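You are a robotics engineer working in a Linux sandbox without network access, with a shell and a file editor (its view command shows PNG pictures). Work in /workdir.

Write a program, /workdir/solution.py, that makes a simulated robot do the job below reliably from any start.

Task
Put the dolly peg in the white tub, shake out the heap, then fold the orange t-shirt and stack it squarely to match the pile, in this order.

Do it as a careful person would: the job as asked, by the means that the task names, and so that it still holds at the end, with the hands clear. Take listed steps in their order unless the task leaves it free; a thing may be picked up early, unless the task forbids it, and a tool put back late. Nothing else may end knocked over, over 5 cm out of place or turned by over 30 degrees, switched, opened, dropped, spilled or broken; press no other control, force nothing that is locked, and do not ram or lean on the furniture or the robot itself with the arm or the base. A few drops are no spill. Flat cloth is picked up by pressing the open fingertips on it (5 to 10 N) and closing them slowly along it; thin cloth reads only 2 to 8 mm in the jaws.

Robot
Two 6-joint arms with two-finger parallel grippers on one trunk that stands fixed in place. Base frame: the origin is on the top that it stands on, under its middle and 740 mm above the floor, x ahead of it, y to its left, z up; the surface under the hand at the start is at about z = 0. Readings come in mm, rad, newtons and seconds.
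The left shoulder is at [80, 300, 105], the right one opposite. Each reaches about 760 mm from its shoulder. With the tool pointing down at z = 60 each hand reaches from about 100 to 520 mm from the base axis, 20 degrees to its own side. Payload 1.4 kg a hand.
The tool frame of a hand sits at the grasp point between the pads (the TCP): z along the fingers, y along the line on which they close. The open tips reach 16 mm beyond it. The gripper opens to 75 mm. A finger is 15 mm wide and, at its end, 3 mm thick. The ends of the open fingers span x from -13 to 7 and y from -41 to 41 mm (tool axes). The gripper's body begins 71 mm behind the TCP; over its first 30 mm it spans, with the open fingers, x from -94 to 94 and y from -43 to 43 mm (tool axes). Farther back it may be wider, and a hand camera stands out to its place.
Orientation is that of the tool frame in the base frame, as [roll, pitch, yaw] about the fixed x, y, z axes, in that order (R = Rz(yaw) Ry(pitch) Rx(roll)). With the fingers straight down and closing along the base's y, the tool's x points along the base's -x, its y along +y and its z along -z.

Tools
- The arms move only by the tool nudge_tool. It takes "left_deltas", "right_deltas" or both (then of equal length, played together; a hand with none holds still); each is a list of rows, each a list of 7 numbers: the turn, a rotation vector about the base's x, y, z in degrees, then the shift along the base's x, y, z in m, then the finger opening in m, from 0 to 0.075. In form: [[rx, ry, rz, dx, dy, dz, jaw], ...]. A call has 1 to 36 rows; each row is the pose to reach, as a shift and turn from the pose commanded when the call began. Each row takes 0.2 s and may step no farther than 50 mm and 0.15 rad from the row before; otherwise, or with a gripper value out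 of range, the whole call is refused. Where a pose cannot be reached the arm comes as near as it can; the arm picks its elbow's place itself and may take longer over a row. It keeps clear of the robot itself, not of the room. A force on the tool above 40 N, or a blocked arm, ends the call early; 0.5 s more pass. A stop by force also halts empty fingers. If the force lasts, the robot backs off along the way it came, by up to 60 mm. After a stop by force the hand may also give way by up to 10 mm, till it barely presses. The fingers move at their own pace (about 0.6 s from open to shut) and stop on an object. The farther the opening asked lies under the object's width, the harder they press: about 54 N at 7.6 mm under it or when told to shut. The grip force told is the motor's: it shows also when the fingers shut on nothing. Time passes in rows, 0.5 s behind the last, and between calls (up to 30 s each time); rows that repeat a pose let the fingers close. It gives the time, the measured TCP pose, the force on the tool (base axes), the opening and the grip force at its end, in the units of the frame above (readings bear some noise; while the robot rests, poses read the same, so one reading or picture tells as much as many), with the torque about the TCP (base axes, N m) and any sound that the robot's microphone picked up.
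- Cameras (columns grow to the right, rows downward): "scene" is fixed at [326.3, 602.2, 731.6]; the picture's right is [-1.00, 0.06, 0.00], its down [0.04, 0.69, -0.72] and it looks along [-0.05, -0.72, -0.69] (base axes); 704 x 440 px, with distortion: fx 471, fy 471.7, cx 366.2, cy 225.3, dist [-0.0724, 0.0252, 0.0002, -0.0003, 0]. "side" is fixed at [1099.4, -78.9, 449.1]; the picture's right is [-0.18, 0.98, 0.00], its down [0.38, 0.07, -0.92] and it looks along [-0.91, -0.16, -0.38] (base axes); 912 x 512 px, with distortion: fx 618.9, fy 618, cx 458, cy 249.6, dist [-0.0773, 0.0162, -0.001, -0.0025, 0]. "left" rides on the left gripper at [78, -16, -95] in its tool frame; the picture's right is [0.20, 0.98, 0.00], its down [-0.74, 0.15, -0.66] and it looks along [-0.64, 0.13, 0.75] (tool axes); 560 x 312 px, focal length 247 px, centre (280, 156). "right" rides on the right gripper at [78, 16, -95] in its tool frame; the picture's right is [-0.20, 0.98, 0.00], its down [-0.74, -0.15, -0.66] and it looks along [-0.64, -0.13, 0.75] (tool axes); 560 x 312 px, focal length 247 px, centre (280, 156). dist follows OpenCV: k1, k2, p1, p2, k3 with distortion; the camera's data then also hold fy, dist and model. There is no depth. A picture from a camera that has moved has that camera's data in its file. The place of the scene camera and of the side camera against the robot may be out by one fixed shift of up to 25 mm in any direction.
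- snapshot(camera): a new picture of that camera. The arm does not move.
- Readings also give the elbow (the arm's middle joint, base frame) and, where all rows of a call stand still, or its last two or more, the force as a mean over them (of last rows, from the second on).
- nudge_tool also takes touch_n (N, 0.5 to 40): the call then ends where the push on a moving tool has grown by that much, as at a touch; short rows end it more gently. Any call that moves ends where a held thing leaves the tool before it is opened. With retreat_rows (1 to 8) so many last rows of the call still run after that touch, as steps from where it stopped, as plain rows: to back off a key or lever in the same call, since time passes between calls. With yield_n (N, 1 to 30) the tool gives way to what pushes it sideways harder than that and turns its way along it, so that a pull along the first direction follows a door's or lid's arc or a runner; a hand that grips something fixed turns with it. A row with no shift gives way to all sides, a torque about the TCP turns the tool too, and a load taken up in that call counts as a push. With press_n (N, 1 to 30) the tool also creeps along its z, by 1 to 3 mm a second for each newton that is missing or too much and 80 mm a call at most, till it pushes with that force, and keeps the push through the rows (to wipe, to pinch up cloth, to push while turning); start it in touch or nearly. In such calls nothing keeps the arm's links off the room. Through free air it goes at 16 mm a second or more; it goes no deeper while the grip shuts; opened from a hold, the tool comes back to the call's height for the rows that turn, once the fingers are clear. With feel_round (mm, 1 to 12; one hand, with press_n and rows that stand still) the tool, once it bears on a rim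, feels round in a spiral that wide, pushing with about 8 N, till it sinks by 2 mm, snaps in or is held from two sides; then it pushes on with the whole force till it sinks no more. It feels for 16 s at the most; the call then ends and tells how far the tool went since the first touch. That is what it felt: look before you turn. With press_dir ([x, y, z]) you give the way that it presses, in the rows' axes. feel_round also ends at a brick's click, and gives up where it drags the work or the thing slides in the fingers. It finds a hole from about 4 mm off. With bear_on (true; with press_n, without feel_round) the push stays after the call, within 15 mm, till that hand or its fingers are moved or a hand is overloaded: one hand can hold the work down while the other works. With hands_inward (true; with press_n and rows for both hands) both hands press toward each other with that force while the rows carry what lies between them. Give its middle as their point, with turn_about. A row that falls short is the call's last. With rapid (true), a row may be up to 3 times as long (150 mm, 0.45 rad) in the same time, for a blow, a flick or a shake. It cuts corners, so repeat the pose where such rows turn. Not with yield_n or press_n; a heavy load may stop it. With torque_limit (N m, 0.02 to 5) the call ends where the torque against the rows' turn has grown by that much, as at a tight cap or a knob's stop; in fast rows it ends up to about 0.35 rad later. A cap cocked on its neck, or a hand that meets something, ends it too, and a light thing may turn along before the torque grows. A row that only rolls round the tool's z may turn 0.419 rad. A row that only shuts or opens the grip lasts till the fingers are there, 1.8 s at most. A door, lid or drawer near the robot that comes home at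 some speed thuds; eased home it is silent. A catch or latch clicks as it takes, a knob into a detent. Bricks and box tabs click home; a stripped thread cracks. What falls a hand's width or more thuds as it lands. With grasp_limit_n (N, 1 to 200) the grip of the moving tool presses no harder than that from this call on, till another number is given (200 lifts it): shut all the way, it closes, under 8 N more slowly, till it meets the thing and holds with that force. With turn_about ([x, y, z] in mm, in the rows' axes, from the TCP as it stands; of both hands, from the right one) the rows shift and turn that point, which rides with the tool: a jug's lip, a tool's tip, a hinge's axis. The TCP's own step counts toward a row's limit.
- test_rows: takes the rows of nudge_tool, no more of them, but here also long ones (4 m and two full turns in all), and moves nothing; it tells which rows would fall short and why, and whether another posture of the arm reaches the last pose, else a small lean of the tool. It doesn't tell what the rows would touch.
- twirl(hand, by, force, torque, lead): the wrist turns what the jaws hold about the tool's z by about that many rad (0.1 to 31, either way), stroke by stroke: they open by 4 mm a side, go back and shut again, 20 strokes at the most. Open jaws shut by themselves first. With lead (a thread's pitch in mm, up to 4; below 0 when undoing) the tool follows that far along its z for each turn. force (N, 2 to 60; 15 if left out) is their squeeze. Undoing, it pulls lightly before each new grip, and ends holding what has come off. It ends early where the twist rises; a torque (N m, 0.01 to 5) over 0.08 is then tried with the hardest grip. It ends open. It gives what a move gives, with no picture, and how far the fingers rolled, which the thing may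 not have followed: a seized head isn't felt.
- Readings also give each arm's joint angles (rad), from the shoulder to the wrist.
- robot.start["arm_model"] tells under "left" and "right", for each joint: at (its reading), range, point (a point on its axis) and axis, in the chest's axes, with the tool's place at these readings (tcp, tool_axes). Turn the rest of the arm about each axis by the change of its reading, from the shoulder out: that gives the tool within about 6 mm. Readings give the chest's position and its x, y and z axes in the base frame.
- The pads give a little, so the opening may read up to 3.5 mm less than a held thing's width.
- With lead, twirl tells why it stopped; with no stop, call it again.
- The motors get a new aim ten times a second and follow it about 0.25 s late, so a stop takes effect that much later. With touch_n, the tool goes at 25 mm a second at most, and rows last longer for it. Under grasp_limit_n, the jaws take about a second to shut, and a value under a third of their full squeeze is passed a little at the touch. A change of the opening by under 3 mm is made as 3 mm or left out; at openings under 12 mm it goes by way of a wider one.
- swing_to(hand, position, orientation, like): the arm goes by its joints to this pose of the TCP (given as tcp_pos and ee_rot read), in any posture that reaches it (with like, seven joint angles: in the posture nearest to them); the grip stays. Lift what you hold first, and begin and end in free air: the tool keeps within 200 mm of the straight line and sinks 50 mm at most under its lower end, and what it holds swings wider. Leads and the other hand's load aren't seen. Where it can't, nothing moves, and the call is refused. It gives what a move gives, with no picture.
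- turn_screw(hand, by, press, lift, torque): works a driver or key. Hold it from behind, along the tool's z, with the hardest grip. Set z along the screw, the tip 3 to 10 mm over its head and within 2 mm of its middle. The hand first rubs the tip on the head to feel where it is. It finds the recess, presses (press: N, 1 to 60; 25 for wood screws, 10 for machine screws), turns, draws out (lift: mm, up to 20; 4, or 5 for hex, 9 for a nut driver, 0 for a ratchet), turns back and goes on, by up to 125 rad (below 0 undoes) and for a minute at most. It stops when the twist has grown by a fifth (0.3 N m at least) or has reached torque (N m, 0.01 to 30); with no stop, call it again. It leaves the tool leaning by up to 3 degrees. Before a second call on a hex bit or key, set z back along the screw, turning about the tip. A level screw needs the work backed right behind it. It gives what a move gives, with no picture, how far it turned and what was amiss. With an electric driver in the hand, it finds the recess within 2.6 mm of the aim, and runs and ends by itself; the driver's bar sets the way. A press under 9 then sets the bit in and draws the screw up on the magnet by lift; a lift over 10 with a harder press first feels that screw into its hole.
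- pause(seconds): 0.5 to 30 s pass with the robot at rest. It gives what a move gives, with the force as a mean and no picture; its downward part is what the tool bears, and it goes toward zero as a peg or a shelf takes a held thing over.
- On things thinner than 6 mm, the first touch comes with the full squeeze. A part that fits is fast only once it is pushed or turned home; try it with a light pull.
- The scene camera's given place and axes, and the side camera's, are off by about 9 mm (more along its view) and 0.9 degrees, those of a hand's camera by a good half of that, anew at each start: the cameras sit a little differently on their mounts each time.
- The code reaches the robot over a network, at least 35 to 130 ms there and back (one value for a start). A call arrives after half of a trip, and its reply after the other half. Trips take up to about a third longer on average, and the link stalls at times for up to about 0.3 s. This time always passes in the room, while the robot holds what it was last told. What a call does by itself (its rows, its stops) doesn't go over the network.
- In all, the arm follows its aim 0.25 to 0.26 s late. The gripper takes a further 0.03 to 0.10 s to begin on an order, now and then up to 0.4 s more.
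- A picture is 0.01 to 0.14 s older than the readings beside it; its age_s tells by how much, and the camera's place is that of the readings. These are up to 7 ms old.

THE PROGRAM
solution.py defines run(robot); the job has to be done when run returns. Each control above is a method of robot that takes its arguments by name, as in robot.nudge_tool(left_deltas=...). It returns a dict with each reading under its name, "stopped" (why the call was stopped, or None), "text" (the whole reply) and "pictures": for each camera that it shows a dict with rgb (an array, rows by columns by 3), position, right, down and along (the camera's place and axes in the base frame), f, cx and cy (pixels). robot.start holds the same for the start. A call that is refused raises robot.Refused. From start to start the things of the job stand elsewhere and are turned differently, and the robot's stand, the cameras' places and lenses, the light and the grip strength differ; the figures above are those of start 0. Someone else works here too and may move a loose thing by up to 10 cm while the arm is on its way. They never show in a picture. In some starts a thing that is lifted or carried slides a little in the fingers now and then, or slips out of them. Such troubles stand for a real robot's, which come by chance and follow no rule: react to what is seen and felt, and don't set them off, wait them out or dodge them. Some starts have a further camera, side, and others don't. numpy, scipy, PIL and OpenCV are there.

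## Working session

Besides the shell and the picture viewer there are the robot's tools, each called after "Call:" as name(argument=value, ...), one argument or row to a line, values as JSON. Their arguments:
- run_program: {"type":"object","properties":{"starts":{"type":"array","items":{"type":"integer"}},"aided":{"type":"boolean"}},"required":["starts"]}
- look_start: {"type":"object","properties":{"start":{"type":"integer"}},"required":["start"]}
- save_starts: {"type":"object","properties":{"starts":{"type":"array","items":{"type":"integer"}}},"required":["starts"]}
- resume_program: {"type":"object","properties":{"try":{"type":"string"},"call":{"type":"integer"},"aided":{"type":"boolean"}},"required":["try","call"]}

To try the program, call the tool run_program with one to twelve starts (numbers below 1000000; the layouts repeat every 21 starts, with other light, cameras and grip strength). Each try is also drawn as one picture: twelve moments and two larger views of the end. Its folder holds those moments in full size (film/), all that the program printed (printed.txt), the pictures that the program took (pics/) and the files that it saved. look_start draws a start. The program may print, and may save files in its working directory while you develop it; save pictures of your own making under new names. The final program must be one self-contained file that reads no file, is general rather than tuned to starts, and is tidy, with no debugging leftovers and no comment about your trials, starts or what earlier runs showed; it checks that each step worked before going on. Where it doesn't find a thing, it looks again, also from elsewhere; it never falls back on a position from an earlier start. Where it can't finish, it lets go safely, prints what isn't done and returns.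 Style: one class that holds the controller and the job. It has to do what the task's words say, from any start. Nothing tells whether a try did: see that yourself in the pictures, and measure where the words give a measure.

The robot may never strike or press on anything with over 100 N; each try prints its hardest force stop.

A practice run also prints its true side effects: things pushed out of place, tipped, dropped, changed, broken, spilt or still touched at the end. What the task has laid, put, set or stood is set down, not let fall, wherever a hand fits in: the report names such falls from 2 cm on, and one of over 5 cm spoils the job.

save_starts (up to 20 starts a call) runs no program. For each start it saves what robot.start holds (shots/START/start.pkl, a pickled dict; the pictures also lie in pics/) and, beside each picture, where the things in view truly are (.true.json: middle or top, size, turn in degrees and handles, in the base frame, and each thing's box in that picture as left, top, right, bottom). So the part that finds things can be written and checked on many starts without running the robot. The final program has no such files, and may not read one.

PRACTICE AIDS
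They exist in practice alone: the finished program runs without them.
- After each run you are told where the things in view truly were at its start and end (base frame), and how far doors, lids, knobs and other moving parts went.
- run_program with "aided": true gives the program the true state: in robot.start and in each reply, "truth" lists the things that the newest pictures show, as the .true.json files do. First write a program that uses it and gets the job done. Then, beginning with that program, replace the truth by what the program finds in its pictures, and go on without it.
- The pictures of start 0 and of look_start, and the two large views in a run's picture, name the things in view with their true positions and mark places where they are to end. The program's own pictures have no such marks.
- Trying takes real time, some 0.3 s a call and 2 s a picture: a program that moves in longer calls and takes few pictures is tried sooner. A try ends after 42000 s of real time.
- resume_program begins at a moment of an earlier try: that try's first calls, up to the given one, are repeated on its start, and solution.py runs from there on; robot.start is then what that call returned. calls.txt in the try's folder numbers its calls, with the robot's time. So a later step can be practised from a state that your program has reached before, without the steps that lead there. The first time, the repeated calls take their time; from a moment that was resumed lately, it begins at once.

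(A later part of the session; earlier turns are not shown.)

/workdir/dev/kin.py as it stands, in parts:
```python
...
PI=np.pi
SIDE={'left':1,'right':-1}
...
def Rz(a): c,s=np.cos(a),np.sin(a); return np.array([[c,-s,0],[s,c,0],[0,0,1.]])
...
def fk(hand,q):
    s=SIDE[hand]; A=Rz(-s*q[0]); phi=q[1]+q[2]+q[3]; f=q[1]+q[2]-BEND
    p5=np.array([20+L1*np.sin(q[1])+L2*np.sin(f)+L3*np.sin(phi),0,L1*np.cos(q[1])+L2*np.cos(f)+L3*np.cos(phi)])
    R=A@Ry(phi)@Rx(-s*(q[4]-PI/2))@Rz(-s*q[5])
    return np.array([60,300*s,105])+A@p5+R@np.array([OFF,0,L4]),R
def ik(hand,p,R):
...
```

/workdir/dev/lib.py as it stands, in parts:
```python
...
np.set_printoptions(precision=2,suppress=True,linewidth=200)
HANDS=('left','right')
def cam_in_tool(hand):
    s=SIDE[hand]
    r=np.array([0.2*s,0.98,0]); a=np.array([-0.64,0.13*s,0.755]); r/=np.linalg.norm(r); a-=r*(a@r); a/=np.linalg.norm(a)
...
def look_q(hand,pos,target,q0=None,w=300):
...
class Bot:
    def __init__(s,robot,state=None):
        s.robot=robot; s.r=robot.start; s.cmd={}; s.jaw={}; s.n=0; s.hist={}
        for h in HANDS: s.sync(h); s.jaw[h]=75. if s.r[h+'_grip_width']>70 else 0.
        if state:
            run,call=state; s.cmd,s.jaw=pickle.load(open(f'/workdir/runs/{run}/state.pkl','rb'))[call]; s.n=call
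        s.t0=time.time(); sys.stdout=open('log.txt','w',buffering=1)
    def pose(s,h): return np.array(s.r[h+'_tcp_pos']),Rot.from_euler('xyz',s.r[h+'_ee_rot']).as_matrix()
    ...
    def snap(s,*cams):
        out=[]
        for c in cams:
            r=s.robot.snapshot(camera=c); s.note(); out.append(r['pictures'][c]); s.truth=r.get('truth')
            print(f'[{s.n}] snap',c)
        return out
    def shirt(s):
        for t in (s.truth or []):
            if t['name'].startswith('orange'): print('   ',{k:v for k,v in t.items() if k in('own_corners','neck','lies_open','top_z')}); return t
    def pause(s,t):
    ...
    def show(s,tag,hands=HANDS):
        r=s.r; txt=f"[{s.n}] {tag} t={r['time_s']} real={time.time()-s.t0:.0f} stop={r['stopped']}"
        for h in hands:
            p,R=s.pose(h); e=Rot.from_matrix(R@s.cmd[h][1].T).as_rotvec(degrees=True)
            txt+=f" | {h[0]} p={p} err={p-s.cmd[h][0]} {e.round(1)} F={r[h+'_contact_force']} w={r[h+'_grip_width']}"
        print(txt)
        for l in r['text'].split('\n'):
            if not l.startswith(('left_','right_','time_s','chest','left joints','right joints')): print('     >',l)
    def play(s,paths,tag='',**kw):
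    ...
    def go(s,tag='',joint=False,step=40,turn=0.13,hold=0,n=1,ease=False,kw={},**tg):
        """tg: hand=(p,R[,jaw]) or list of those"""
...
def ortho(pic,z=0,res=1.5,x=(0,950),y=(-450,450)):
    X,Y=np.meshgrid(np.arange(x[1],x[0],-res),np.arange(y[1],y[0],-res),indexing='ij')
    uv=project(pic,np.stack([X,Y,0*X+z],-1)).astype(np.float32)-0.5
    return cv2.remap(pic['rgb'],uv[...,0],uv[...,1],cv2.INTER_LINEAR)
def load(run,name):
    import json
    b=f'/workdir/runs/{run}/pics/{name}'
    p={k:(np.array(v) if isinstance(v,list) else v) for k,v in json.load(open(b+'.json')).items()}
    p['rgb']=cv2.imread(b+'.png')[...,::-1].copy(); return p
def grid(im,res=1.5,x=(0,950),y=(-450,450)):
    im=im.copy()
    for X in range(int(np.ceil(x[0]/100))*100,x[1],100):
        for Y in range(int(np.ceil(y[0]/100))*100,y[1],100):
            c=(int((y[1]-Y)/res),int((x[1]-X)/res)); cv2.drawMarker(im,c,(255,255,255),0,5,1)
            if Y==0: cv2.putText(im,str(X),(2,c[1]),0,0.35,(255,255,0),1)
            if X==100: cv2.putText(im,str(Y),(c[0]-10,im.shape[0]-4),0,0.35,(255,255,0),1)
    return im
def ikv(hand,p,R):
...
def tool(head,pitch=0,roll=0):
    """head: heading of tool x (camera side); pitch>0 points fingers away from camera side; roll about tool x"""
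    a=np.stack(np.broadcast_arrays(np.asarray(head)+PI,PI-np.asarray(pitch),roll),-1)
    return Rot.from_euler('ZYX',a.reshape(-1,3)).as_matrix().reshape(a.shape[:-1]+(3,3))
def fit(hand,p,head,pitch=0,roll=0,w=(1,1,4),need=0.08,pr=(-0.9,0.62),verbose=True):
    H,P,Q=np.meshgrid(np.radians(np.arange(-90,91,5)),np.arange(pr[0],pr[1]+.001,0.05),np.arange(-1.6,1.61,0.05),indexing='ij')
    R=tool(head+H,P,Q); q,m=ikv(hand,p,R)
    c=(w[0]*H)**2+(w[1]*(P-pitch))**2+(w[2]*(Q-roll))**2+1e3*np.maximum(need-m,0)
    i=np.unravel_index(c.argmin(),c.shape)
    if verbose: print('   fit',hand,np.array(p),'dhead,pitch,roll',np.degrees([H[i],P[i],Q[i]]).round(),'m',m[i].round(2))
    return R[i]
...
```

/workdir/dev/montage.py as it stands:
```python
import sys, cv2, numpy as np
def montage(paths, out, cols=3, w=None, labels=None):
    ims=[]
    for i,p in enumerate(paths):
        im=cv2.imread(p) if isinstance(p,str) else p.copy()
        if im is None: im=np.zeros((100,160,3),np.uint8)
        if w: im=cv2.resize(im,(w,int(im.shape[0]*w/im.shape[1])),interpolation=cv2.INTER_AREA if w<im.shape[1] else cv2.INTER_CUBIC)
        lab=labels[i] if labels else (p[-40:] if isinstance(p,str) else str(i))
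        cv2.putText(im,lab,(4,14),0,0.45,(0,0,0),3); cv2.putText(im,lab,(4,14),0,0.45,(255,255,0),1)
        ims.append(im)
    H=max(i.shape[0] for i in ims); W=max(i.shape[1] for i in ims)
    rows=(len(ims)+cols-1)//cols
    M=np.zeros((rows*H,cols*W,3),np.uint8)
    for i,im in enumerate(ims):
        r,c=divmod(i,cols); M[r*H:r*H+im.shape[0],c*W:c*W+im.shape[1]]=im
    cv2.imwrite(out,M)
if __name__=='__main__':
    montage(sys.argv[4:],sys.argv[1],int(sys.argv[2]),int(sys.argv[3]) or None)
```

```bash
cd /workdir; for k in 0 2; do cut -c1-260 runs/006_start$k/log.txt; done; tail -n1 runs/006_start[14]/log.txt; ls runs/006_start0/pics/*.png
```

```text
[1]  t=1.6 real=1 stop=None | r p=[ 296.3 -326.4  224. ] err=[-3.7  3.6  4. ] [ 0.8  0.5 -0.3] F=[0.7, 1.1, 2.8] w=75.1
   fit left [ 318. -135.   14.] dhead,pitch,roll [ 0. 11.  0.] m 0.12
   fit left [ 318. -135.  104.] dhead,pitch,roll [ 5. 23. -3.] m 0.14
[2] over t=5.7 real=4 stop=None | l p=[ 318.9 -134.3  111.7] err=[0.9 0.7 7.7] [-0.7 -0.8  1.6] F=[-5.2, 7.2, -3.9] w=50.0
[3] down t=6.8 real=9 stop=None | l p=[ 316.7 -136.9   28.9] err=[-1.3 -1.9  6.9] [-1.7  0.9  1.2] F=[-3.6, 3.8, 0.1] w=50.0
[4] pinch t=8.1 real=21 stop=None | l p=[ 317.  -137.7   27.8] err=[-1.  -2.7  5.8] [-1.5  0.1  0.8] F=[2.6, -3.9, 8.4] w=50.0
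[5] pinch t=15.7 real=110 stop=None | l p=[ 321.5 -142.    26.5] err=[ 4.5 -4.3 -1.3] [-0.9 -1.5 -0.1] F=[-0.9, 3.3, 6.7] w=3.7
   fit left [400.  30.  70.] dhead,pitch,roll [0. 0. 0.] m 0.19
[6] drag t=17.7 real=127 stop=None | l p=[388.1  30.9  36.5] err=[-11.9   0.9 -33.5] [2.9 3.8 1.1] F=[5.1, -5.1, 0.2] w=3.4
[7]  t=22.1 real=161 stop=None | r p=[ 306.3 -256.   304.5] err=[ 2.81 -1.44 -0.42] [-3.3 -1.8  1.4] F=[1.5, -0.2, 3.1] w=75.1
[8] snap right
[9] snap scene
    {'top_z': 90.0, 'own_corners': [[249.0, -79.0, 1.0], [310.0, -107.0, 1.0], [274.0, -214.0, 1.0], [386.0, 17.0, 1.0]], 'lies_open': 0.24, 'neck': [355.0, -175.0, 7.0]}
   fit right [ 279.68 -200.12   14.  ] dhead,pitch,roll [0. 0. 0.] m 0.67
   fit right [ 279.68 -200.12  104.  ] dhead,pitch,roll [0. 0. 0.] m 0.3
[10] over t=28.8 real=219 stop=None | r p=[ 277.5 -198.4  110.6] err=[-2.18  1.72  6.6 ] [ 1.4 -0.1 -2.6] F=[0.0, -0.6, 1.6] w=51.0
[11] down t=29.9 real=228 stop=None | r p=[ 275.3 -201.    28.7] err=[-4.38 -0.88  6.7 ] [ 0.2  1.2 -1.1] F=[-0.5, -0.5, 1.6] w=51.0
[12] pinch t=31.3 real=240 stop=None | r p=[ 281.  -197.9   17.5] err=[ 1.32  2.22 -4.5 ] [ 0.8 -0.2 -1.1] F=[1.2, -0.3, 4.5] w=50.0
[13] pinch t=53.0 real=422 stop=None | r p=[ 285.7 -200.1   16.8] err=[ 4.7 -2.2 -0.7] [-0.9 -1.4  0.4] F=[-0.1, 0.2, 8.0] w=4.1
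[14] snap right
[15] snap left
   fit left [330. 210. 450.] dhead,pitch,roll [  0.   3. -60.] m 0.09
   fit right [ 330. -210.  450.] dhead,pitch,roll [ 0.  3. 60.] m 0.09
[16] lift t=56.6 real=456 stop=None | l p=[324.7 209.8 428.3] err=[ -5.3  -0.2 -21.7] [ 0.5  2.8 -0.9] F=[0.6, -0.7, 1.2] w=3.4 | r p=[ 326.4 -203.9  434.2] err=[ -3.6   6.1 -15.8] [0.7 2.4 0.4] F=[-0.2, -0.6, -3.1] w=4.1
[17] snap right
[18] snap left
[19] snap scene
[20] snap side
    {'top_z': 443.0, 'own_corners': [[337.0, 168.0, 153.0], [334.0, -129.0, 165.0], [318.0, -214.0, 437.0], [354.0, 207.0, 371.0]], 'lies_open': 0.15, 'neck': [336.0, -10.0, 300.0]}
[1]  t=1.6 real=1 stop=None | r p=[ 295.6 -325.4  223.7] err=[-4.4  4.6  3.7] [0.7 0.4 0.2] F=[-0.3, 0.4, 3.1] w=75.0
   fit left [ 318. -135.   14.] dhead,pitch,roll [ 0. 11.  0.] m 0.12
   fit left [ 318. -135.  104.] dhead,pitch,roll [ 5. 23. -3.] m 0.14
[2] over t=5.6 real=5 stop=None | l p=[ 317.8 -133.9  110.5] err=[-0.2  1.1  6.5] [-0.6 -0.7  1.7] F=[-5.0, 5.9, -3.5] w=50.1
[3] down t=6.9 real=12 stop=None | l p=[ 315.8 -137.4   26.5] err=[-2.2 -2.4 22.5] [-2.1  0.2  1.3] F=[0.5, -0.5, 4.6] w=49.8
[4] pinch t=18.9 real=127 stop=None | l p=[ 321.1 -140.2   25.6] err=[ 3.1 -5.2 21.6] [-2.4 -1.3  0.5] F=[-1.5, 1.5, 4.0] w=4.2
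   fit left [400.  30.  70.] dhead,pitch,roll [0. 0. 0.] m 0.19
[5] drag t=20.9 real=143 stop=None | l p=[397.2  26.2  58.1] err=[ -2.8  -3.8 -11.9] [0.2 2.  1.5] F=[5.0, -4.5, 0.6] w=4.2
[6]  t=25.3 real=175 stop=None | r p=[ 306.1 -256.8  303.4] err=[ 2.61 -2.24 -1.52] [-3.1 -1.6  1.6] F=[1.8, -0.2, 2.7] w=75.0
[7] snap right
[8] snap scene
    {'top_z': 85.0, 'own_corners': [[240.0, -101.0, 1.0], [306.0, -121.0, 1.0], [284.0, -229.0, 1.0], [392.0, 23.0, 5.0]], 'lies_open': 0.25, 'neck': [357.0, -179.0, 6.0]}
   fit right [ 288.59 -214.72   14.  ] dhead,pitch,roll [0. 0. 0.] m 0.67
   fit right [ 288.59 -214.72  104.  ] dhead,pitch,roll [0. 0. 0.] m 0.3
[9] over t=32.2 real=228 stop=None | r p=[ 286.5 -213.9  110.3] err=[-2.09  0.82  6.3 ] [ 1.3 -0.  -2.2] F=[0.4, -1.3, 1.2] w=49.6
[10] down t=33.6 real=239 stop=None | r p=[ 283.6 -218.4   15.7] err=[-4.99 -3.68 11.7 ] [-0.8  1.2 -0.8] F=[-0.7, -0.2, 8.2] w=49.3
[11] pinch t=40.3 real=289 stop=None | r p=[ 296.5 -220.4   15.3] err=[ 7.91 -5.68 11.3 ] [-1.7 -2.2 -0.5] F=[0.9, 0.0, 8.6] w=3.1
[12] snap right
[13] snap left
   fit left [330. 210. 450.] dhead,pitch,roll [  0.   3. -60.] m 0.09
   fit right [ 330. -210.  450.] dhead,pitch,roll [ 0.  3. 60.] m 0.09
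[14] lift t=44.2 real=325 stop=None | l p=[332.6 203.7 442.2] err=[ 2.6 -6.3 -7.8] [ 0.9  1.6 -1.5] F=[0.0, 1.8, -4.7] w=4.2 | r p=[ 334.  -205.3  443.3] err=[ 4.   4.7 -6.7] [1.3 1.1 0.6] F=[1.8, -1.4, -4.0] w=2.8
[15] snap right
[16] snap left
[17] snap scene
[18] snap side
    {'top_z': 453.0, 'own_corners': [[358.0, 183.0, 164.0], [327.0, -114.0, 152.0], [340.0, -207.0, 442.0], [350.0, 200.0, 391.0]], 'lies_open': 0.16, 'neck': [352.0, -12.0, 308.0]}
==> runs/006_start1/log.txt <==
    {'top_z': 415.0, 'own_corners': [[257.0, 139.0, 2.0], [410.0, 173.0, 131.0], [372.0, 222.0, 397.0], [339.0, 251.0, 4.0]], 'lies_open': 0.12, 'neck': [392.0, 147.0, 201.0]}

==> runs/006_start4/log.txt <==
    {'top_z': 456.0, 'own_corners': [[300.0, 261.0, 2.0], [352.0, 163.0, 151.0], [350.0, 218.0, 437.0], [369.0, 189.0, 9.0]], 'lies_open': 0.1, 'neck': [342.0, 125.0, 233.0]}
runs/006_start0/pics/000_left.png
runs/006_start0/pics/000_right.png
runs/006_start0/pics/000_scene.png
runs/006_start0/pics/000_side.png
runs/006_start0/pics/011_right.png
runs/006_start0/pics/012_scene.png
runs/006_start0/pics/019_right.png
runs/006_start0/pics/020_left.png
runs/006_start0/pics/022_right.png
runs/006_start0/pics/023_left.png
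runs/006_start0/pics/024_scene.png
runs/006_start0/pics/025_side.png
```

```bash
cd /workdir; r=runs/006_start0/pics; python3 dev/montage.py view/a.png 3 560 $r/011_right.png $r/019_right.png $r/020_left.png $r/022_right.png $r/024_scene.png $r/025_side.png; cut -c1-200 runs/006_start1/log.txt | sed -n '5,16p'
```

```text
[3] down t=6.8 real=9 stop=None | l p=[ 314.8 -147.3   26.9] err=[-3.2  0.7  4.9] [-1.4  1.2  1.4] F=[-4.2, 8.4, -1.8] w=49.9
[4] pinch t=8.1 real=23 stop=None | l p=[ 318.4 -149.5   28.5] err=[ 0.4 -1.5  6.5] [-1.6  0.   0.7] F=[-0.1, -0.4, 2.7] w=49.9
[5] pinch t=15.9 real=108 stop=None | l p=[ 316.8 -149.8   18.3] err=[ -1.6  -0.3 -10.2] [ 0.9 -0.4 -0.3] F=[1.1, -0.8, 8.5] w=3.5
   fit left [400.  30.  70.] dhead,pitch,roll [0. 0. 0.] m 0.19
[6] drag t=17.9 real=125 stop=None | l p=[394.7  22.7  35.8] err=[ -5.3  -7.3 -34.2] [0.8 2.  1. ] F=[5.6, -4.4, 1.5] w=3.5
[7]  t=22.3 real=152 stop=None | r p=[ 306.3 -256.4  303.5] err=[ 2.81 -1.84 -1.42] [-3.4 -1.4  1.6] F=[2.2, -0.5, 2.2] w=75.0
[8] snap right
[9] snap scene
    {'top_z': 63.0, 'own_corners': [[245.0, -276.0, 2.0], [248.0, -180.0, 4.0], [418.0, 33.0, 9.0], [160.0, -237.0, 1.0]], 'lies_open': 0.32, 'neck': [272.0, -66.0, 2.0]}
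   fit right [ 171.79 -227.73   14.  ] dhead,pitch,roll [0. 0. 0.] m 0.54
   fit right [ 171.79 -227.73  104.  ] dhead,pitch,roll [0. 0. 0.] m 0.23
[10] over t=28.7 real=195 stop=None | r p=[ 170.7 -227.   108.1] err=[-1.09  0.73  4.1 ] [ 0.9  0.1 -1.1] F=[1.0, -1.0, 1.0] w=49.7
```

View /workdir/view/a.png

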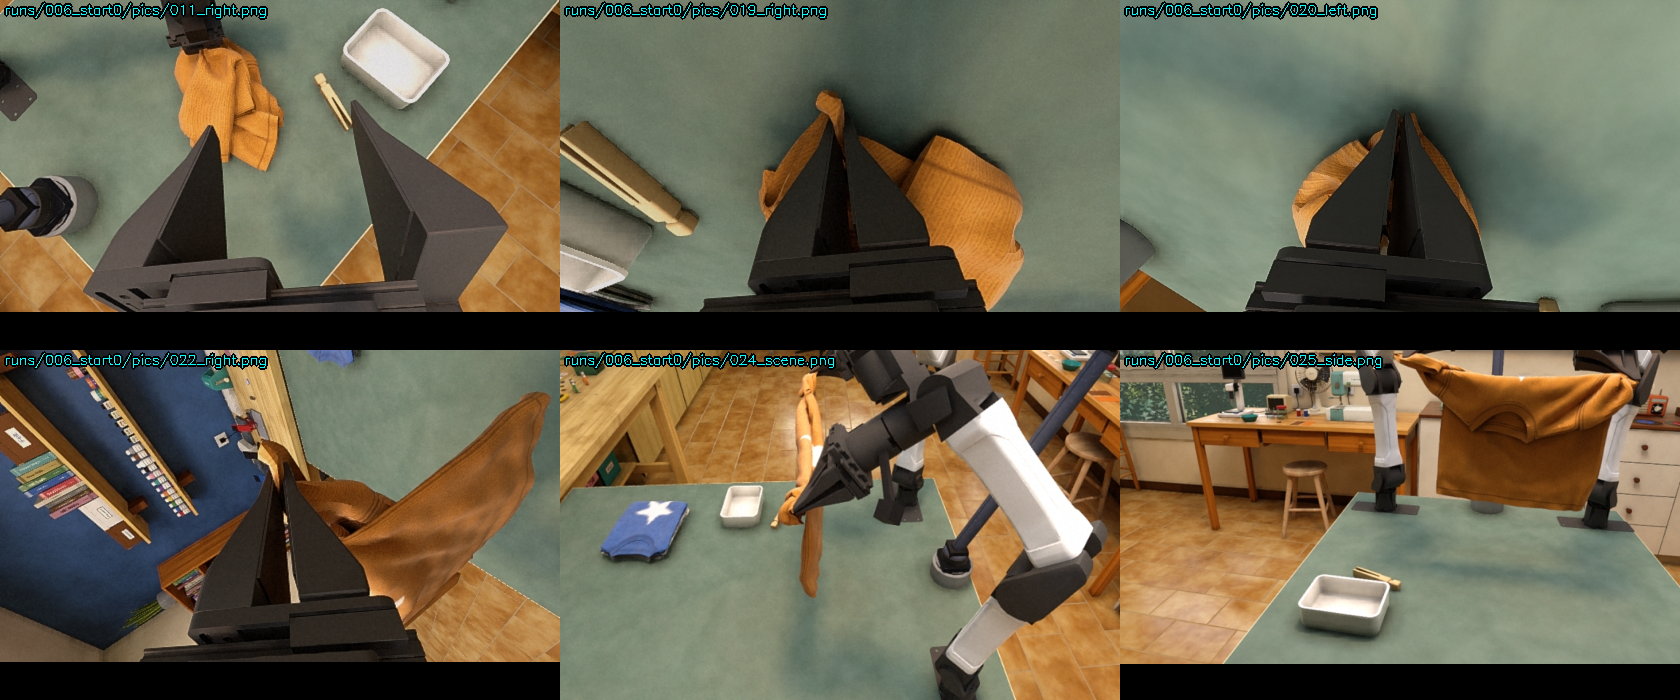

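```bash
cd /workdir; python3 - <<'EOF'
s=open('dev/lib.py').read()
s=s.replace("""s.truth=r.get('truth')
""","""s.truth=r.get('truth')
            pic=dict(out[-1]); pic['cam']=c; pic['q']={h:s.r[h+'_joint angles'] for h in HANDS}; pic['jaw']={h:s.r[h+'_grip_width'] for h in HANDS}; pic['truth']=s.truth
            pickle.dump(pic,open(f'p{s.n:03d}_{c}.pkl','wb')); cv2.imwrite(f'p{s.n:03d}_{c}.png',pic['rgb'][...,::-1])
""")
s=s.replace("""s.cmd,s.jaw=pickle.load(open(f'/workdir/runs/{run}/state.pkl','rb'))[call]; s.n=call""","""s.hist={k:v for k,v in pickle.load(open(f'/workdir/runs/{run}/state.pkl','rb')).items() if k<=call}; s.cmd,s.jaw=map(dict,s.hist[call]); s.n=call""")
s=s.replace("""txt+=f" | {h[0]} p={p} err={p-s.cmd[h][0]} {e.round(1)} F={r[h+'_contact_force']} w={r[h+'_grip_width']}\"""","""txt+=f" |{h[0]} {I(p)} e{I(p-s.cmd[h][0])} F{I(r[h+'_contact_force'])} w={r[h+'_grip_width']}\"""")
s=s.replace("real={time.time()-s.t0:.0f} stop={r['stopped']}\"","real={time.time()-s.t0:.0f} {r['stopped'] or ''}\"")
s=s.replace("HANDS=('left','right')\n","HANDS=('left','right')\ndef I(v): return '('+','.join(str(int(round(float(a)))) for a in v)+')'\n")
s=s.replace("""print('   ',{k:v for k,v in t.items() if k in('own_corners','neck','lies_open','top_z')})""","""print('    own',*map(I,t['own_corners']),'neck',I(t['neck']),'open',t['lies_open'],'top',t['top_z'],'box',*map(I,t['corners']))""")
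s=s.replace("""            print(f'[{s.n}] snap',c)\n""","")
s=s.replace("""        return out
    def shirt""","""        print(f'[{s.n}] snap',*cams)
        return out
    def shirt""")
s=s.replace("print('   fit',hand,np.array(p),","print('   fit',hand,I(p),")
s+='''
BODY=np.array([[94,y,z] for y in(-30,30) for z in(-107,-83)]+[[x,y,-71] for x in(-94,20) for y in(-43,43)]+[[-94,y,-240] for y in(-35,35)],float)
_H,_P,_Q=np.meshgrid(np.radians(np.arange(-180,180,7.5)),np.radians(np.arange(-60,125,5)),np.radians(np.arange(-125,126,5)),indexing='ij')
def near(hand,p,Rw,floor=8,need=0.1,prev=None,keep=0.3,wz=1):
    """reachable orientation nearest Rw that keeps the body off the table"""
    p=np.array(p,float); rng=np.random.default_rng(0)
    def cost(R):
        q,m=ikv(hand,p,R); low=(p[2]+R[:,2,:]@BODY.T).min(1)
        c=((R-Rw)**2*[1,1,wz]).sum((1,2))+100*np.maximum(need-m,0)+0.3*np.maximum(floor-low,0)
        if prev is not None: c+=keep*((q-prev)**2).sum(1)
        return c
    R=np.concatenate([Rw[None],Rot.random(6000,random_state=1).as_matrix()])
    for sg in (0.25,0.1,0.04,0.015):
        c=cost(R); top=R[np.argsort(c)[:4]]
        R=np.concatenate([top,(Rot.from_rotvec(rng.normal(0,sg,(600,3))).as_matrix()[:,None]@top[None]).reshape(-1,3,3)])
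    R=R[cost(R).argmin()]
    if ikv(hand,p,R)[1]<need-0.05: print('   !! near: poor margin',hand,I(p),ikv(hand,p,R)[1])
    return R
FAST=dict(joint=True,step=90,turn=0.3,kw=dict(rapid=True))
'''
open('dev/lib.py','w').write(s)
EOF
cat > solution.py <<'EOF'
import sys; sys.path.insert(0,'/workdir/dev')
from lib import *
def both(b,c,half,**kw):
    c=np.array(c,float); out={}
    for h in HANDS:
        p=c+[0,SIDE[h]*half,0]; out[h]=(p,near(h,p,tool(SIDE[h]*PI/2,0.3),**kw))
    return out
def run(robot):
    b=Bot(robot,('006_start2',18))
    for half in (230,250):
        b.go('stretch',hold=1,**{h:(np.array([330,SIDE[h]*half,450.]),None) for h in HANDS})
        b.snap('side'); b.shirt()
    paths={h:[(b.cmd[h][0]+d,b.cmd[h][1],0) for d in ([0,0,-80],[30,0,0],[0,0,-80],[30,0,0],[0,0,-80],[0,0,0],[0,0,0])] for h in HANDS}
    b.play(paths,'shake',rapid=True)
    b.snap('side'); b.shirt()
    W=[both(b,c,235) for c in ((520,50,340),(500,50,280),(370,50,150),(230,50,40),(190,50,25))]
    b.go('lay',joint=True,**{h:[w[h] for w in W] for h in HANDS})
    b.snap('side'); b.shirt()
    b.go('open',**{h:(b.cmd[h][0]+[0,0,5],None,45) for h in HANDS},hold=2)
    b.go('up',**{h:(b.cmd[h][0]+[0,SIDE[h]*20,80],None,45) for h in HANDS})
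    ql=look_q('left',(330,260,480),(350,200,0)); qr=look_q('right',(330,-160,480),(350,-100,0))
    b.go('look',left=(*fk('left',ql),0),right=(*fk('right',qr),0),hold=3,**FAST)
    b.snap('left','right','side'); b.shirt()
EOF
python3 dev/mock.py 2 006_start2 18; cat /tmp/mock_start2/log.txt | grep -v own | cut -c1-150
```

```text
[19] stretch t=0.9 real=0  |l (330,230,450) e(0,0,0) F(0,0,0) w=4 |r (330,-230,450) e(0,0,0) F(0,0,0) w=4
     > 
[20] snap side
[21] stretch t=1.8 real=0  |l (330,250,450) e(0,0,0) F(0,0,0) w=4 |r (330,-250,450) e(0,0,0) F(0,0,0) w=4
     > 
[22] snap side
[23] shake t=3.7 real=0  |l (330,250,450) e(0,0,0) F(0,0,0) w=4 |r (330,-250,450) e(0,0,0) F(0,0,0) w=4
     > 
[24] snap side
[25] lay t=8.8 real=0  |l (190,285,25) e(0,0,0) F(0,0,0) w=4 |r (190,-185,25) e(0,0,0) F(0,0,0) w=4
     > 
[26] snap side
[27] open t=9.9 real=0  |l (190,285,30) e(0,0,0) F(0,0,0) w=45.0 |r (190,-185,30) e(0,0,0) F(0,0,0) w=45.0
     > 
[28] up t=11.0 real=0  |l (190,305,110) e(0,0,0) F(0,0,0) w=45.0 |r (190,-205,110) e(0,0,0) F(0,0,0) w=45.0
     > 
[29] look t=14.7 real=0  |l (339,241,349) e(0,0,0) F(0,0,0) w=4 |r (336,-142,356) e(0,0,0) F(0,0,0) w=4
     > 
[32] snap left right sidemock ok 2 15 s
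```

Call:
resume_program(
  try="006_start2",
  call=18,
  aided=true,
)

```text
start 2: the program ran to its end; ended at 60 s after 14 calls; force stops 0; side effects: none; picture: runs/007_start2/film.png
truly, at the start (base frame, mm): dolly peg middle [447.0, -257.0, 9.0], turned -1.0 degrees; dolly tub top [536.0, -271.0, 4.0], turned 1.0 degrees; orange t-shirt middle [254.0, -203.0, 32.0], its own corners (two of the hem, then the upper outer ends) [[250.0, -124.0, 1.0], [259.0, -196.0, 1.0], [156.0, -252.0, 1.0], [331.0, -148.0, 1.0]], the middle of its top edge [232.0, -287.0, 5.0], 21% lying open; white tub middle [536.0, -271.0, 23.0], turned 1.0 degrees; folded blue t-shirt middle [763.0, -242.0, 31.0], turned 20.0 degrees; folded white t-shirt middle [769.0, -239.0, 10.0], turned 17.0 degrees
truly, at the end (base frame, mm): dolly peg middle [447.0, -257.0, 9.0], turned -1.0 degrees; dolly tub top [536.0, -271.0, 4.0], turned 1.0 degrees; orange t-shirt middle [261.0, 76.0, 7.0], its own corners (two of the hem, then the upper outer ends) [[429.0, 242.0, 2.0], [446.0, -62.0, 7.0], [204.0, -168.0, 1.0], [235.0, 270.0, 1.0]], the middle of its top edge [289.0, 44.0, 6.0], 63% lying open; white tub middle [536.0, -271.0, 23.0], turned 1.0 degrees
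```

```bash
cd /workdir; r=$(ls -d runs/* | tail -1); echo $r; cat $r/log.txt; head -3 $r/calls.txt; tail -2 $r/calls.txt;  python3 dev/montage.py view/a.png 3 560 $r/p022_side.png $r/p024_side.png $r/p026_side.png $r/p030_left.png $r/p031_right.png $r/p032_side.png
```

```text
runs/007_start2
[19] stretch t=45.4 real=9  |l (328,226,449) e(-2,-4,-1) F(0,-4,4) w=4.2 |r (330,-225,448) e(0,5,-2) F(0,4,4) w=2.8
[20] snap side
    own (332,177,174) (326,-110,169) (336,-227,447) (344,217,399) neck (332,-1,332) open 0.13 top 461.0 box (335,-234,448) (356,233,420) (342,232,430) (327,-237,451)
[21] stretch t=46.4 real=22  |l (332,238,448) e(2,-12,-2) F(-1,-6,4) w=4.2 |r (334,-236,444) e(4,14,-6) F(-1,5,4) w=2.8
[22] snap side
    own (334,175,178) (324,-105,176) (340,-237,444) (346,226,397) neck (340,-3,340) open 0.14 top 456.0 box (339,-245,444) (360,241,417) (345,242,428) (332,-247,447)
[23] shake t=48.4 real=45  |l (334,235,450) e(4,-15,0) F(0,0,-4) w=4.2 |r (333,-234,449) e(3,16,-1) F(0,1,-4) w=2.8
[24] snap side
    own (326,177,179) (314,-113,178) (340,-236,447) (347,231,399) neck (335,-3,341) open 0.15 top 459.0 box (339,-244,447) (366,239,420) (348,240,429) (332,-246,450)
[25] lay t=53.8 real=109  |l (194,281,28) e(4,-4,3) F(2,0,1) w=3.9 |r (195,-178,29) e(5,7,4) F(2,1,1) w=2.8
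[26] snap side
    own (431,242,2) (446,-62,7) (199,-180,12) (225,274,1) neck (286,47,6) open 0.59 top 41.0 box (197,-191,16) (446,-62,7) (431,242,2) (193,283,3)
[27] open t=55.0 real=122  |l (193,282,29) e(3,-3,-1) F(1,1,-1) w=44.5 |r (192,-184,29) e(3,1,-1) F(1,0,-1) w=45.4
[28] up t=56.2 real=129  |l (195,302,106) e(5,-3,-4) F(0,-2,-2) w=44.5 |r (195,-202,104) e(5,4,-6) F(0,1,-3) w=45.4
[29] look t=60.0 real=132  |l (335,239,340) e(-4,-2,-8) F(-1,-2,-4) w=0.0 |r (335,-142,352) e(-1,1,-4) F(-3,2,-4) w=0.0
[32] snap left right side
    own (429,242,2) (446,-62,7) (204,-168,1) (235,270,1) neck (289,44,6) open 0.63 top 33.0 box (193,-162,9) (446,-62,7) (429,242,2) (177,270,15)
1 1.6 s nudge_tool
2 5.6 s nudge_tool
3 6.9 s nudge_tool
31 60.1 s snapshot
32 60.1 s snapshot
```

View /workdir/view/a.png

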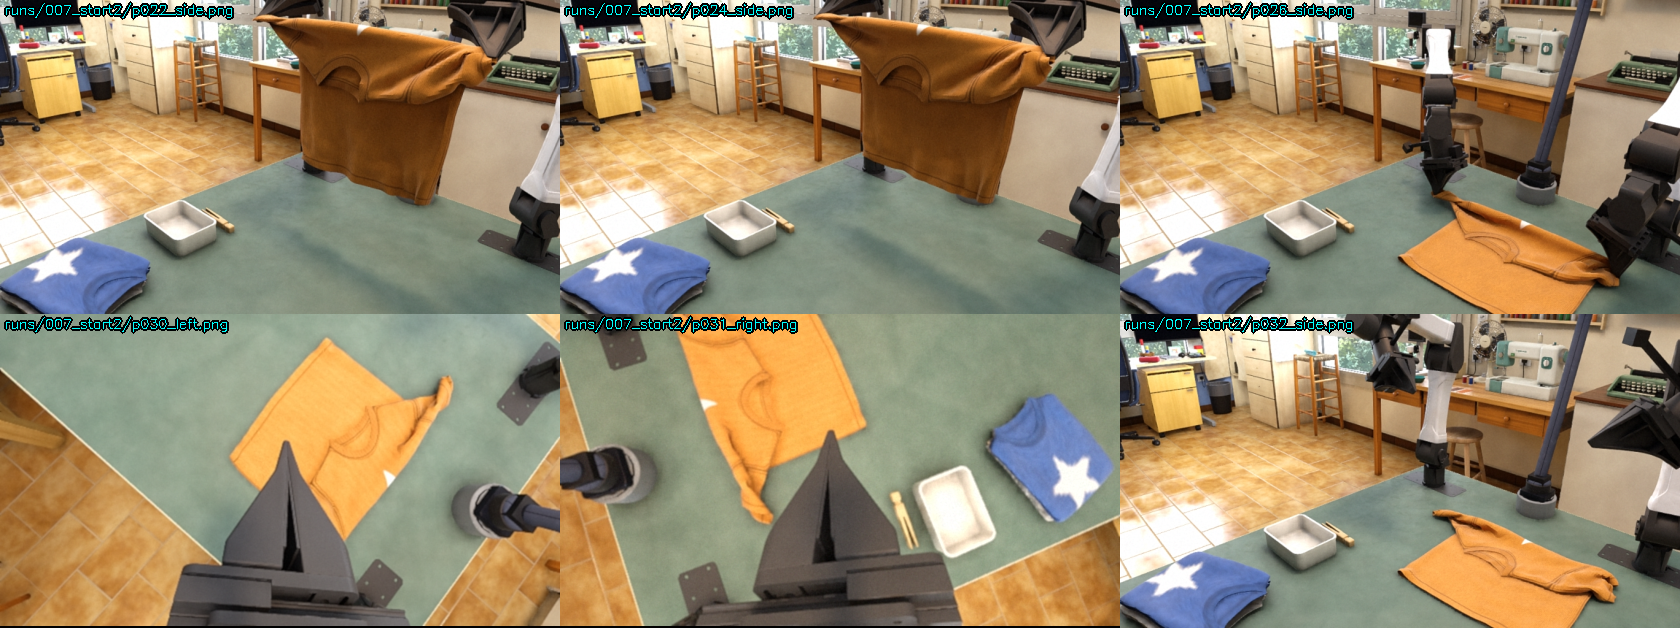

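```bash
cd /workdir; cat >> dev/lib.py <<'EOF'
def reach(h,p): return np.hypot(p[0]-60,p[1]-300*SIDE[h])
def pinch(b,T,opening=45,z=0,over=True):
    """T: hand -> (xy, head)"""
    P={h:np.array([*T[h][0],16.+z]) for h in T}; R={h:fit(h,P[h],T[h][1],need=0.12) for h in T}
    if over: b.go('over',**{h:(P[h]+[0,0,60],near(h,P[h]+[0,0,60],R[h],need=0.06),opening) for h in T},**FAST)
    b.go('down',joint=True,step=25,hold=1,**{h:(P[h]-[0,0,8],R[h]) for h in T})
    tg={}
    for h in T:
        m=b.pose(h)[0]; c=b.cmd[h][0].copy(); c[2]=m[2]-(6+reach(h,m)/32); c[:2]+=np.clip(P[h][:2]-m[:2],-8,8); tg[h]=c
    b.play({h:[(tg[h]+[0,0,dz],R[h],j) for dz,j in ((1,opening),(0,opening*0.7),(-1,opening*0.35),(0,0),(0,0))] for h in T},'pinch')
def pair(c,ang,half,pitch=0.2,prev=None,**kw):
    """ang: heading from the right hand to the left hand"""
    c=np.array(c,float); out={}
    for h in HANDS:
        a=ang if h=='left' else ang+PI; p=c+half*np.array([np.cos(a),np.sin(a),0])
        out[h]=(p,near(h,p,tool(a,pitch),prev=None if prev is None else ik(h,*prev[h]),**kw))
    return out
def carry(b,tag,way,pitch=0.2,gokw={},**kw):
    W=[]; prev=b.cmd
    for c,ang,half in way: prev=pair(c,np.radians(ang),half,pitch,prev,**kw); W.append(prev)
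    b.go(tag,**{'joint':True,**gokw},**{h:[w[h] for w in W] for h in HANDS})
def release(b,hands,opening=40,up=70):
    b.go('open',**{h:(b.cmd[h][0]+[0,0,3],None,opening) for h in hands},hold=2)
    b.go('up',joint=True,**{h:(b.cmd[h][0]+[0,0,up],near(h,b.cmd[h][0]+[0,0,up],b.cmd[h][1])) for h in hands})
QL=look_q('left',(330,290,480),(350,230,0)); QR=look_q('right',(330,-190,480),(350,-130,0))
def survey(b,*more):
    b.go('look',left=(*fk('left',QL),0),right=(*fk('right',QR),0),hold=3,**FAST)
    b.snap('left','right',*more); return b.shirt()
EOF
cat > solution.py <<'EOF'
import sys; sys.path.insert(0,'/workdir/dev')
from lib import *
def run(robot):
    b=Bot(robot,('007_start2',32))
    pinch(b,{'left':((417,226),np.radians(93)),'right':((431,-48),np.radians(-87))})
    b.snap('left','right')
    carry(b,'lift',[((400,90,100),93,135),((330,60,280),93,135),((350,0,440),100,135),((360,-110,450),160,135)])
    b.snap('side','scene'); b.shirt()
    paths={h:[(b.cmd[h][0]+d,b.cmd[h][1],0) for d in ([0,0,0],[0,40,-40],[0,0,0],[0,40,-40],[0,0,0],[0,0,0])] for h in HANDS}
    b.play(paths,'shake',rapid=True)
    b.snap('side'); b.shirt()
    carry(b,'lay',[((360,-90,380),170,135),((360,20,260),180,135),((360,150,130),180,135),((360,250,50),180,135),((360,290,30),180,135)])
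    b.snap('side'); b.shirt()
    release(b,HANDS)
    survey(b,'side')
EOF
python3 dev/mock.py 2 007_start2 32; cat /tmp/mock_start2/log.txt | grep -v -e own -e '> $'| cut -c1-150
```

```text
   fit left (417,226,16) dhead,pitch,roll [0. 0. 0.] m 0.54
   fit right (431,-48,16) dhead,pitch,roll [0. 0. 0.] m 0.28
[33] over t=3.3 real=0  |l (417,226,76) e(0,0,0) F(0,0,0) w=45.0 |r (431,-48,76) e(0,0,0) F(0,0,0) w=45.0
[35] pinch t=6.1 real=0  |l (417,226,-9) e(0,0,0) F(0,0,0) w=4 |r (431,-48,-12) e(0,0,0) F(0,0,0) w=4
[37] snap left right
[38] lift t=11.2 real=0  |l (233,-64,450) e(0,0,0) F(0,0,0) w=4 |r (487,-156,450) e(0,0,0) F(0,0,0) w=4
[40] snap side scene
[41] shake t=12.9 real=0  |l (233,-64,450) e(0,0,0) F(0,0,0) w=4 |r (487,-156,450) e(0,0,0) F(0,0,0) w=4
[42] snap side
[43] lay t=17.4 real=1  |l (225,290,30) e(0,0,0) F(0,0,0) w=4 |r (495,290,30) e(0,0,0) F(0,0,0) w=4
[44] snap side
[45] open t=18.5 real=1  |l (225,290,33) e(0,0,0) F(0,0,0) w=40.0 |r (495,290,33) e(0,0,0) F(0,0,0) w=40.0
[46] up t=19.4 real=1  |l (225,290,103) e(0,0,0) F(0,0,0) w=40.0 |r (495,290,103) e(0,0,0) F(0,0,0) w=40.0
[47] look t=23.9 real=1  |l (340,271,347) e(0,0,0) F(0,0,0) w=4 |r (337,-172,354) e(0,0,0) F(0,0,0) w=4
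[50] snap left right sidemock ok 2 24 s
```

Call:
resume_program(
  try="007_start2",
  call=32,
  aided=true,
)

```text
start 2: the program ran to its end; ended at 86 s after 18 calls; force stops 0; side effects: none; picture: runs/008_start2/film.png
truly, at the start (base frame, mm): dolly peg middle [447.0, -257.0, 9.0], turned -1.0 degrees; dolly tub top [536.0, -271.0, 4.0], turned 1.0 degrees; orange t-shirt middle [254.0, -203.0, 32.0], its own corners (two of the hem, then the upper outer ends) [[250.0, -124.0, 1.0], [259.0, -196.0, 1.0], [156.0, -252.0, 1.0], [331.0, -148.0, 1.0]], the middle of its top edge [232.0, -287.0, 5.0], 21% lying open; white tub middle [536.0, -271.0, 23.0], turned 1.0 degrees; folded blue t-shirt middle [763.0, -242.0, 31.0], turned 20.0 degrees; folded white t-shirt middle [769.0, -239.0, 10.0], turned 17.0 degrees
truly, at the end (base frame, mm): dolly peg middle [447.0, -257.0, 9.0], turned -1.0 degrees; dolly tub top [536.0, -271.0, 4.0], turned 1.0 degrees; orange t-shirt middle [382.0, 104.0, 5.0], its own corners (two of the hem, then the upper outer ends) [[205.0, 305.0, 2.0], [517.0, 337.0, 6.0], [524.0, 16.0, 1.0], [179.0, -42.0, 7.0]], the middle of its top edge [410.0, -85.0, 2.0], 91% lying open; white tub middle [536.0, -271.0, 23.0], turned 1.0 degrees
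```

```bash
cd /workdir; cat > dev/last.sh <<'EOF'
#!/bin/bash
# last.sh cols width [pattern]: log and montage of the newest run
cd /workdir; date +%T; r=${RUN:-$(ls -d runs/* | tail -1)}; echo $r; grep -v -e '^   fit' -e '] snap' $r/log.txt | cut -c1-190; tail -n 8 $r/printed.txt
python3 dev/montage.py view/a.png $1 $2 $r/${3:-p[0-9]*}.png
EOF
chmod +x dev/last.sh; dev/last.sh 3 520
```

```text
19:22:12
runs/008_start2
[33] over t=63.7 real=3  |l (405,226,76) e(-12,0,0) F(-4,1,-2) w=45.1 |r (426,-46,79) e(-4,2,3) F(-6,-4,-3) w=45.1
[34] down t=65.1 real=7  |l (415,226,19) e(-2,0,11) F(0,-1,6) w=44.8 |r (424,-51,19) e(-7,-3,11) F(0,1,5) w=45.1
[35] pinch t=66.6 real=19  |l (417,226,18) e(-2,1,17) F(1,-1,10) w=2.8 |r (431,-48,18) e(-7,-4,19) F(-4,-3,5) w=3.6
[38] lift t=72.0 real=59  |l (231,-59,443) e(-2,5,-7) F(0,0,-2) w=2.5 |r (480,-159,443) e(-7,-3,-7) F(-2,-1,-3) w=3.4
    own (241,-58,408) (489,-158,449) (516,-153,112) (185,-110,101) neck (401,-133,42) open 0.16 top 452.0 box (517,-219,118) (523,-162,123) (238,-50,419) (177,-110,109)
[41] shake t=73.9 real=74  |l (235,-63,452) e(2,1,2) F(-1,3,-6) w=2.5 |r (485,-158,458) e(-2,-2,8) F(-3,-1,-6) w=3.4
    own (245,-61,415) (494,-157,463) (522,-170,125) (211,-100,98) neck (415,-142,53) open 0.15 top 465.0 box (518,-234,134) (522,-162,214) (242,-53,425) (203,-103,110)
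[43] lay t=78.8 real=107  |l (225,284,35) e(0,-6,5) F(3,-1,1) w=2.5 |r (497,283,40) e(2,-7,10) F(0,-1,2) w=3.4
     > left hand out of reach, approached as far as the arm can: row 20 (row 20: the arm would meet the robot's body; short by 6.0 mm and 0.0 rad)
    own (214,288,20) (510,291,36) (523,14,1) (179,-42,7) neck (409,-85,2) open 0.87 top 40.0 box (570,-25,21) (519,296,29) (210,287,8) (170,-36,4)
[45] open t=80.0 real=116  |l (226,284,35) e(1,0,-2) F(1,-1,0) w=39.5 |r (499,286,45) e(2,4,2) F(-6,-8,1) w=40.3
[46] up t=81.0 real=121  |l (233,284,100) e(8,-1,-8) F(0,-1,-1) w=39.5 |r (500,286,77) e(2,3,-36) F(6,8,0) w=40.3
[47] look t=85.5 real=126  |l (338,271,339) e(-1,0,-7) F(0,-2,-4) w=0.0 |r (338,-164,346) e(2,8,-9) F(1,0,1) w=0.0
    own (205,305,2) (517,337,6) (524,16,1) (179,-42,7) neck (410,-85,2) open 0.91 top 25.0 box (170,-36,4) (571,-24,21) (517,337,6) (204,305,12)
```

View /workdir/view/a.png

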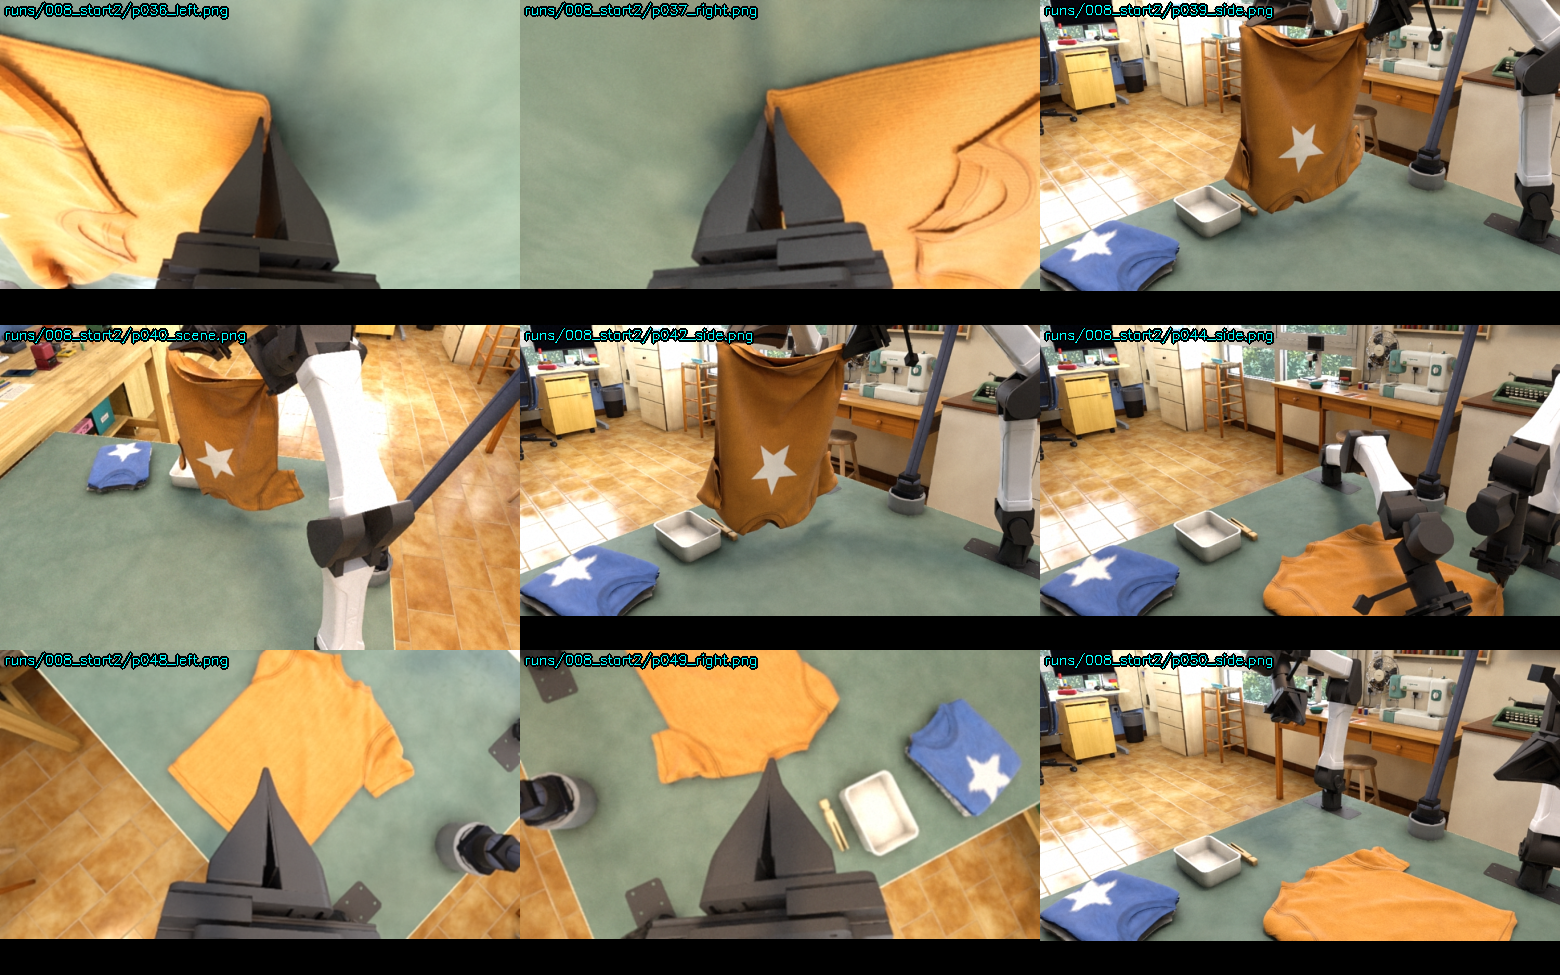

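```bash
cd /workdir; cat > dev/orth.py <<'EOF'
import sys; sys.path.insert(0,'/workdir/dev')
from lib import *
from montage import montage
def P(f): return pickle.load(open(f,'rb'))
def draw(pic,res=1.5,x=(0,950),y=(-450,450),z=3):
    im=grid(ortho(pic,z,res,x,y),res,x,y)[...,::-1].copy()
    px=lambda p:(int((y[1]-p[1])/res),int((x[1]-p[0])/res))
    for t in pic.get('truth') or []:
        if 'own_corners' in t:
            for c in t['own_corners']+[t['neck']]: cv2.circle(im,px(c),3,(255,0,255),1)
        elif 'centre' in t and t['centre'][2]>-10:
            R=Rz(np.radians(t['yaw']))[:2,:2]; c=np.array([[1,1],[1,-1],[-1,-1],[-1,1]])*np.array(t['size'][:2])/2@R.T+t['centre'][:2]
            cv2.polylines(im,[np.array([px(p) for p in c])],True,(0,0,255),1)
    return im
if __name__=='__main__':
    a=sys.argv; res=float(a[1]); x=eval(a[2]); y=eval(a[3])
    montage([draw(P(f),res,x,y) for f in a[4:]],'/workdir/view/a.png',min(3,len(a)-4),None,[f[-24:] for f in a[4:]])
EOF
python3 dev/orth.py 1.6 -100,950 -450,450 runs/008_start2/p048_left.pkl runs/008_start2/p049_right.pkl runs/008_start2/p050_side.pkl
```

```text
(no output)
```

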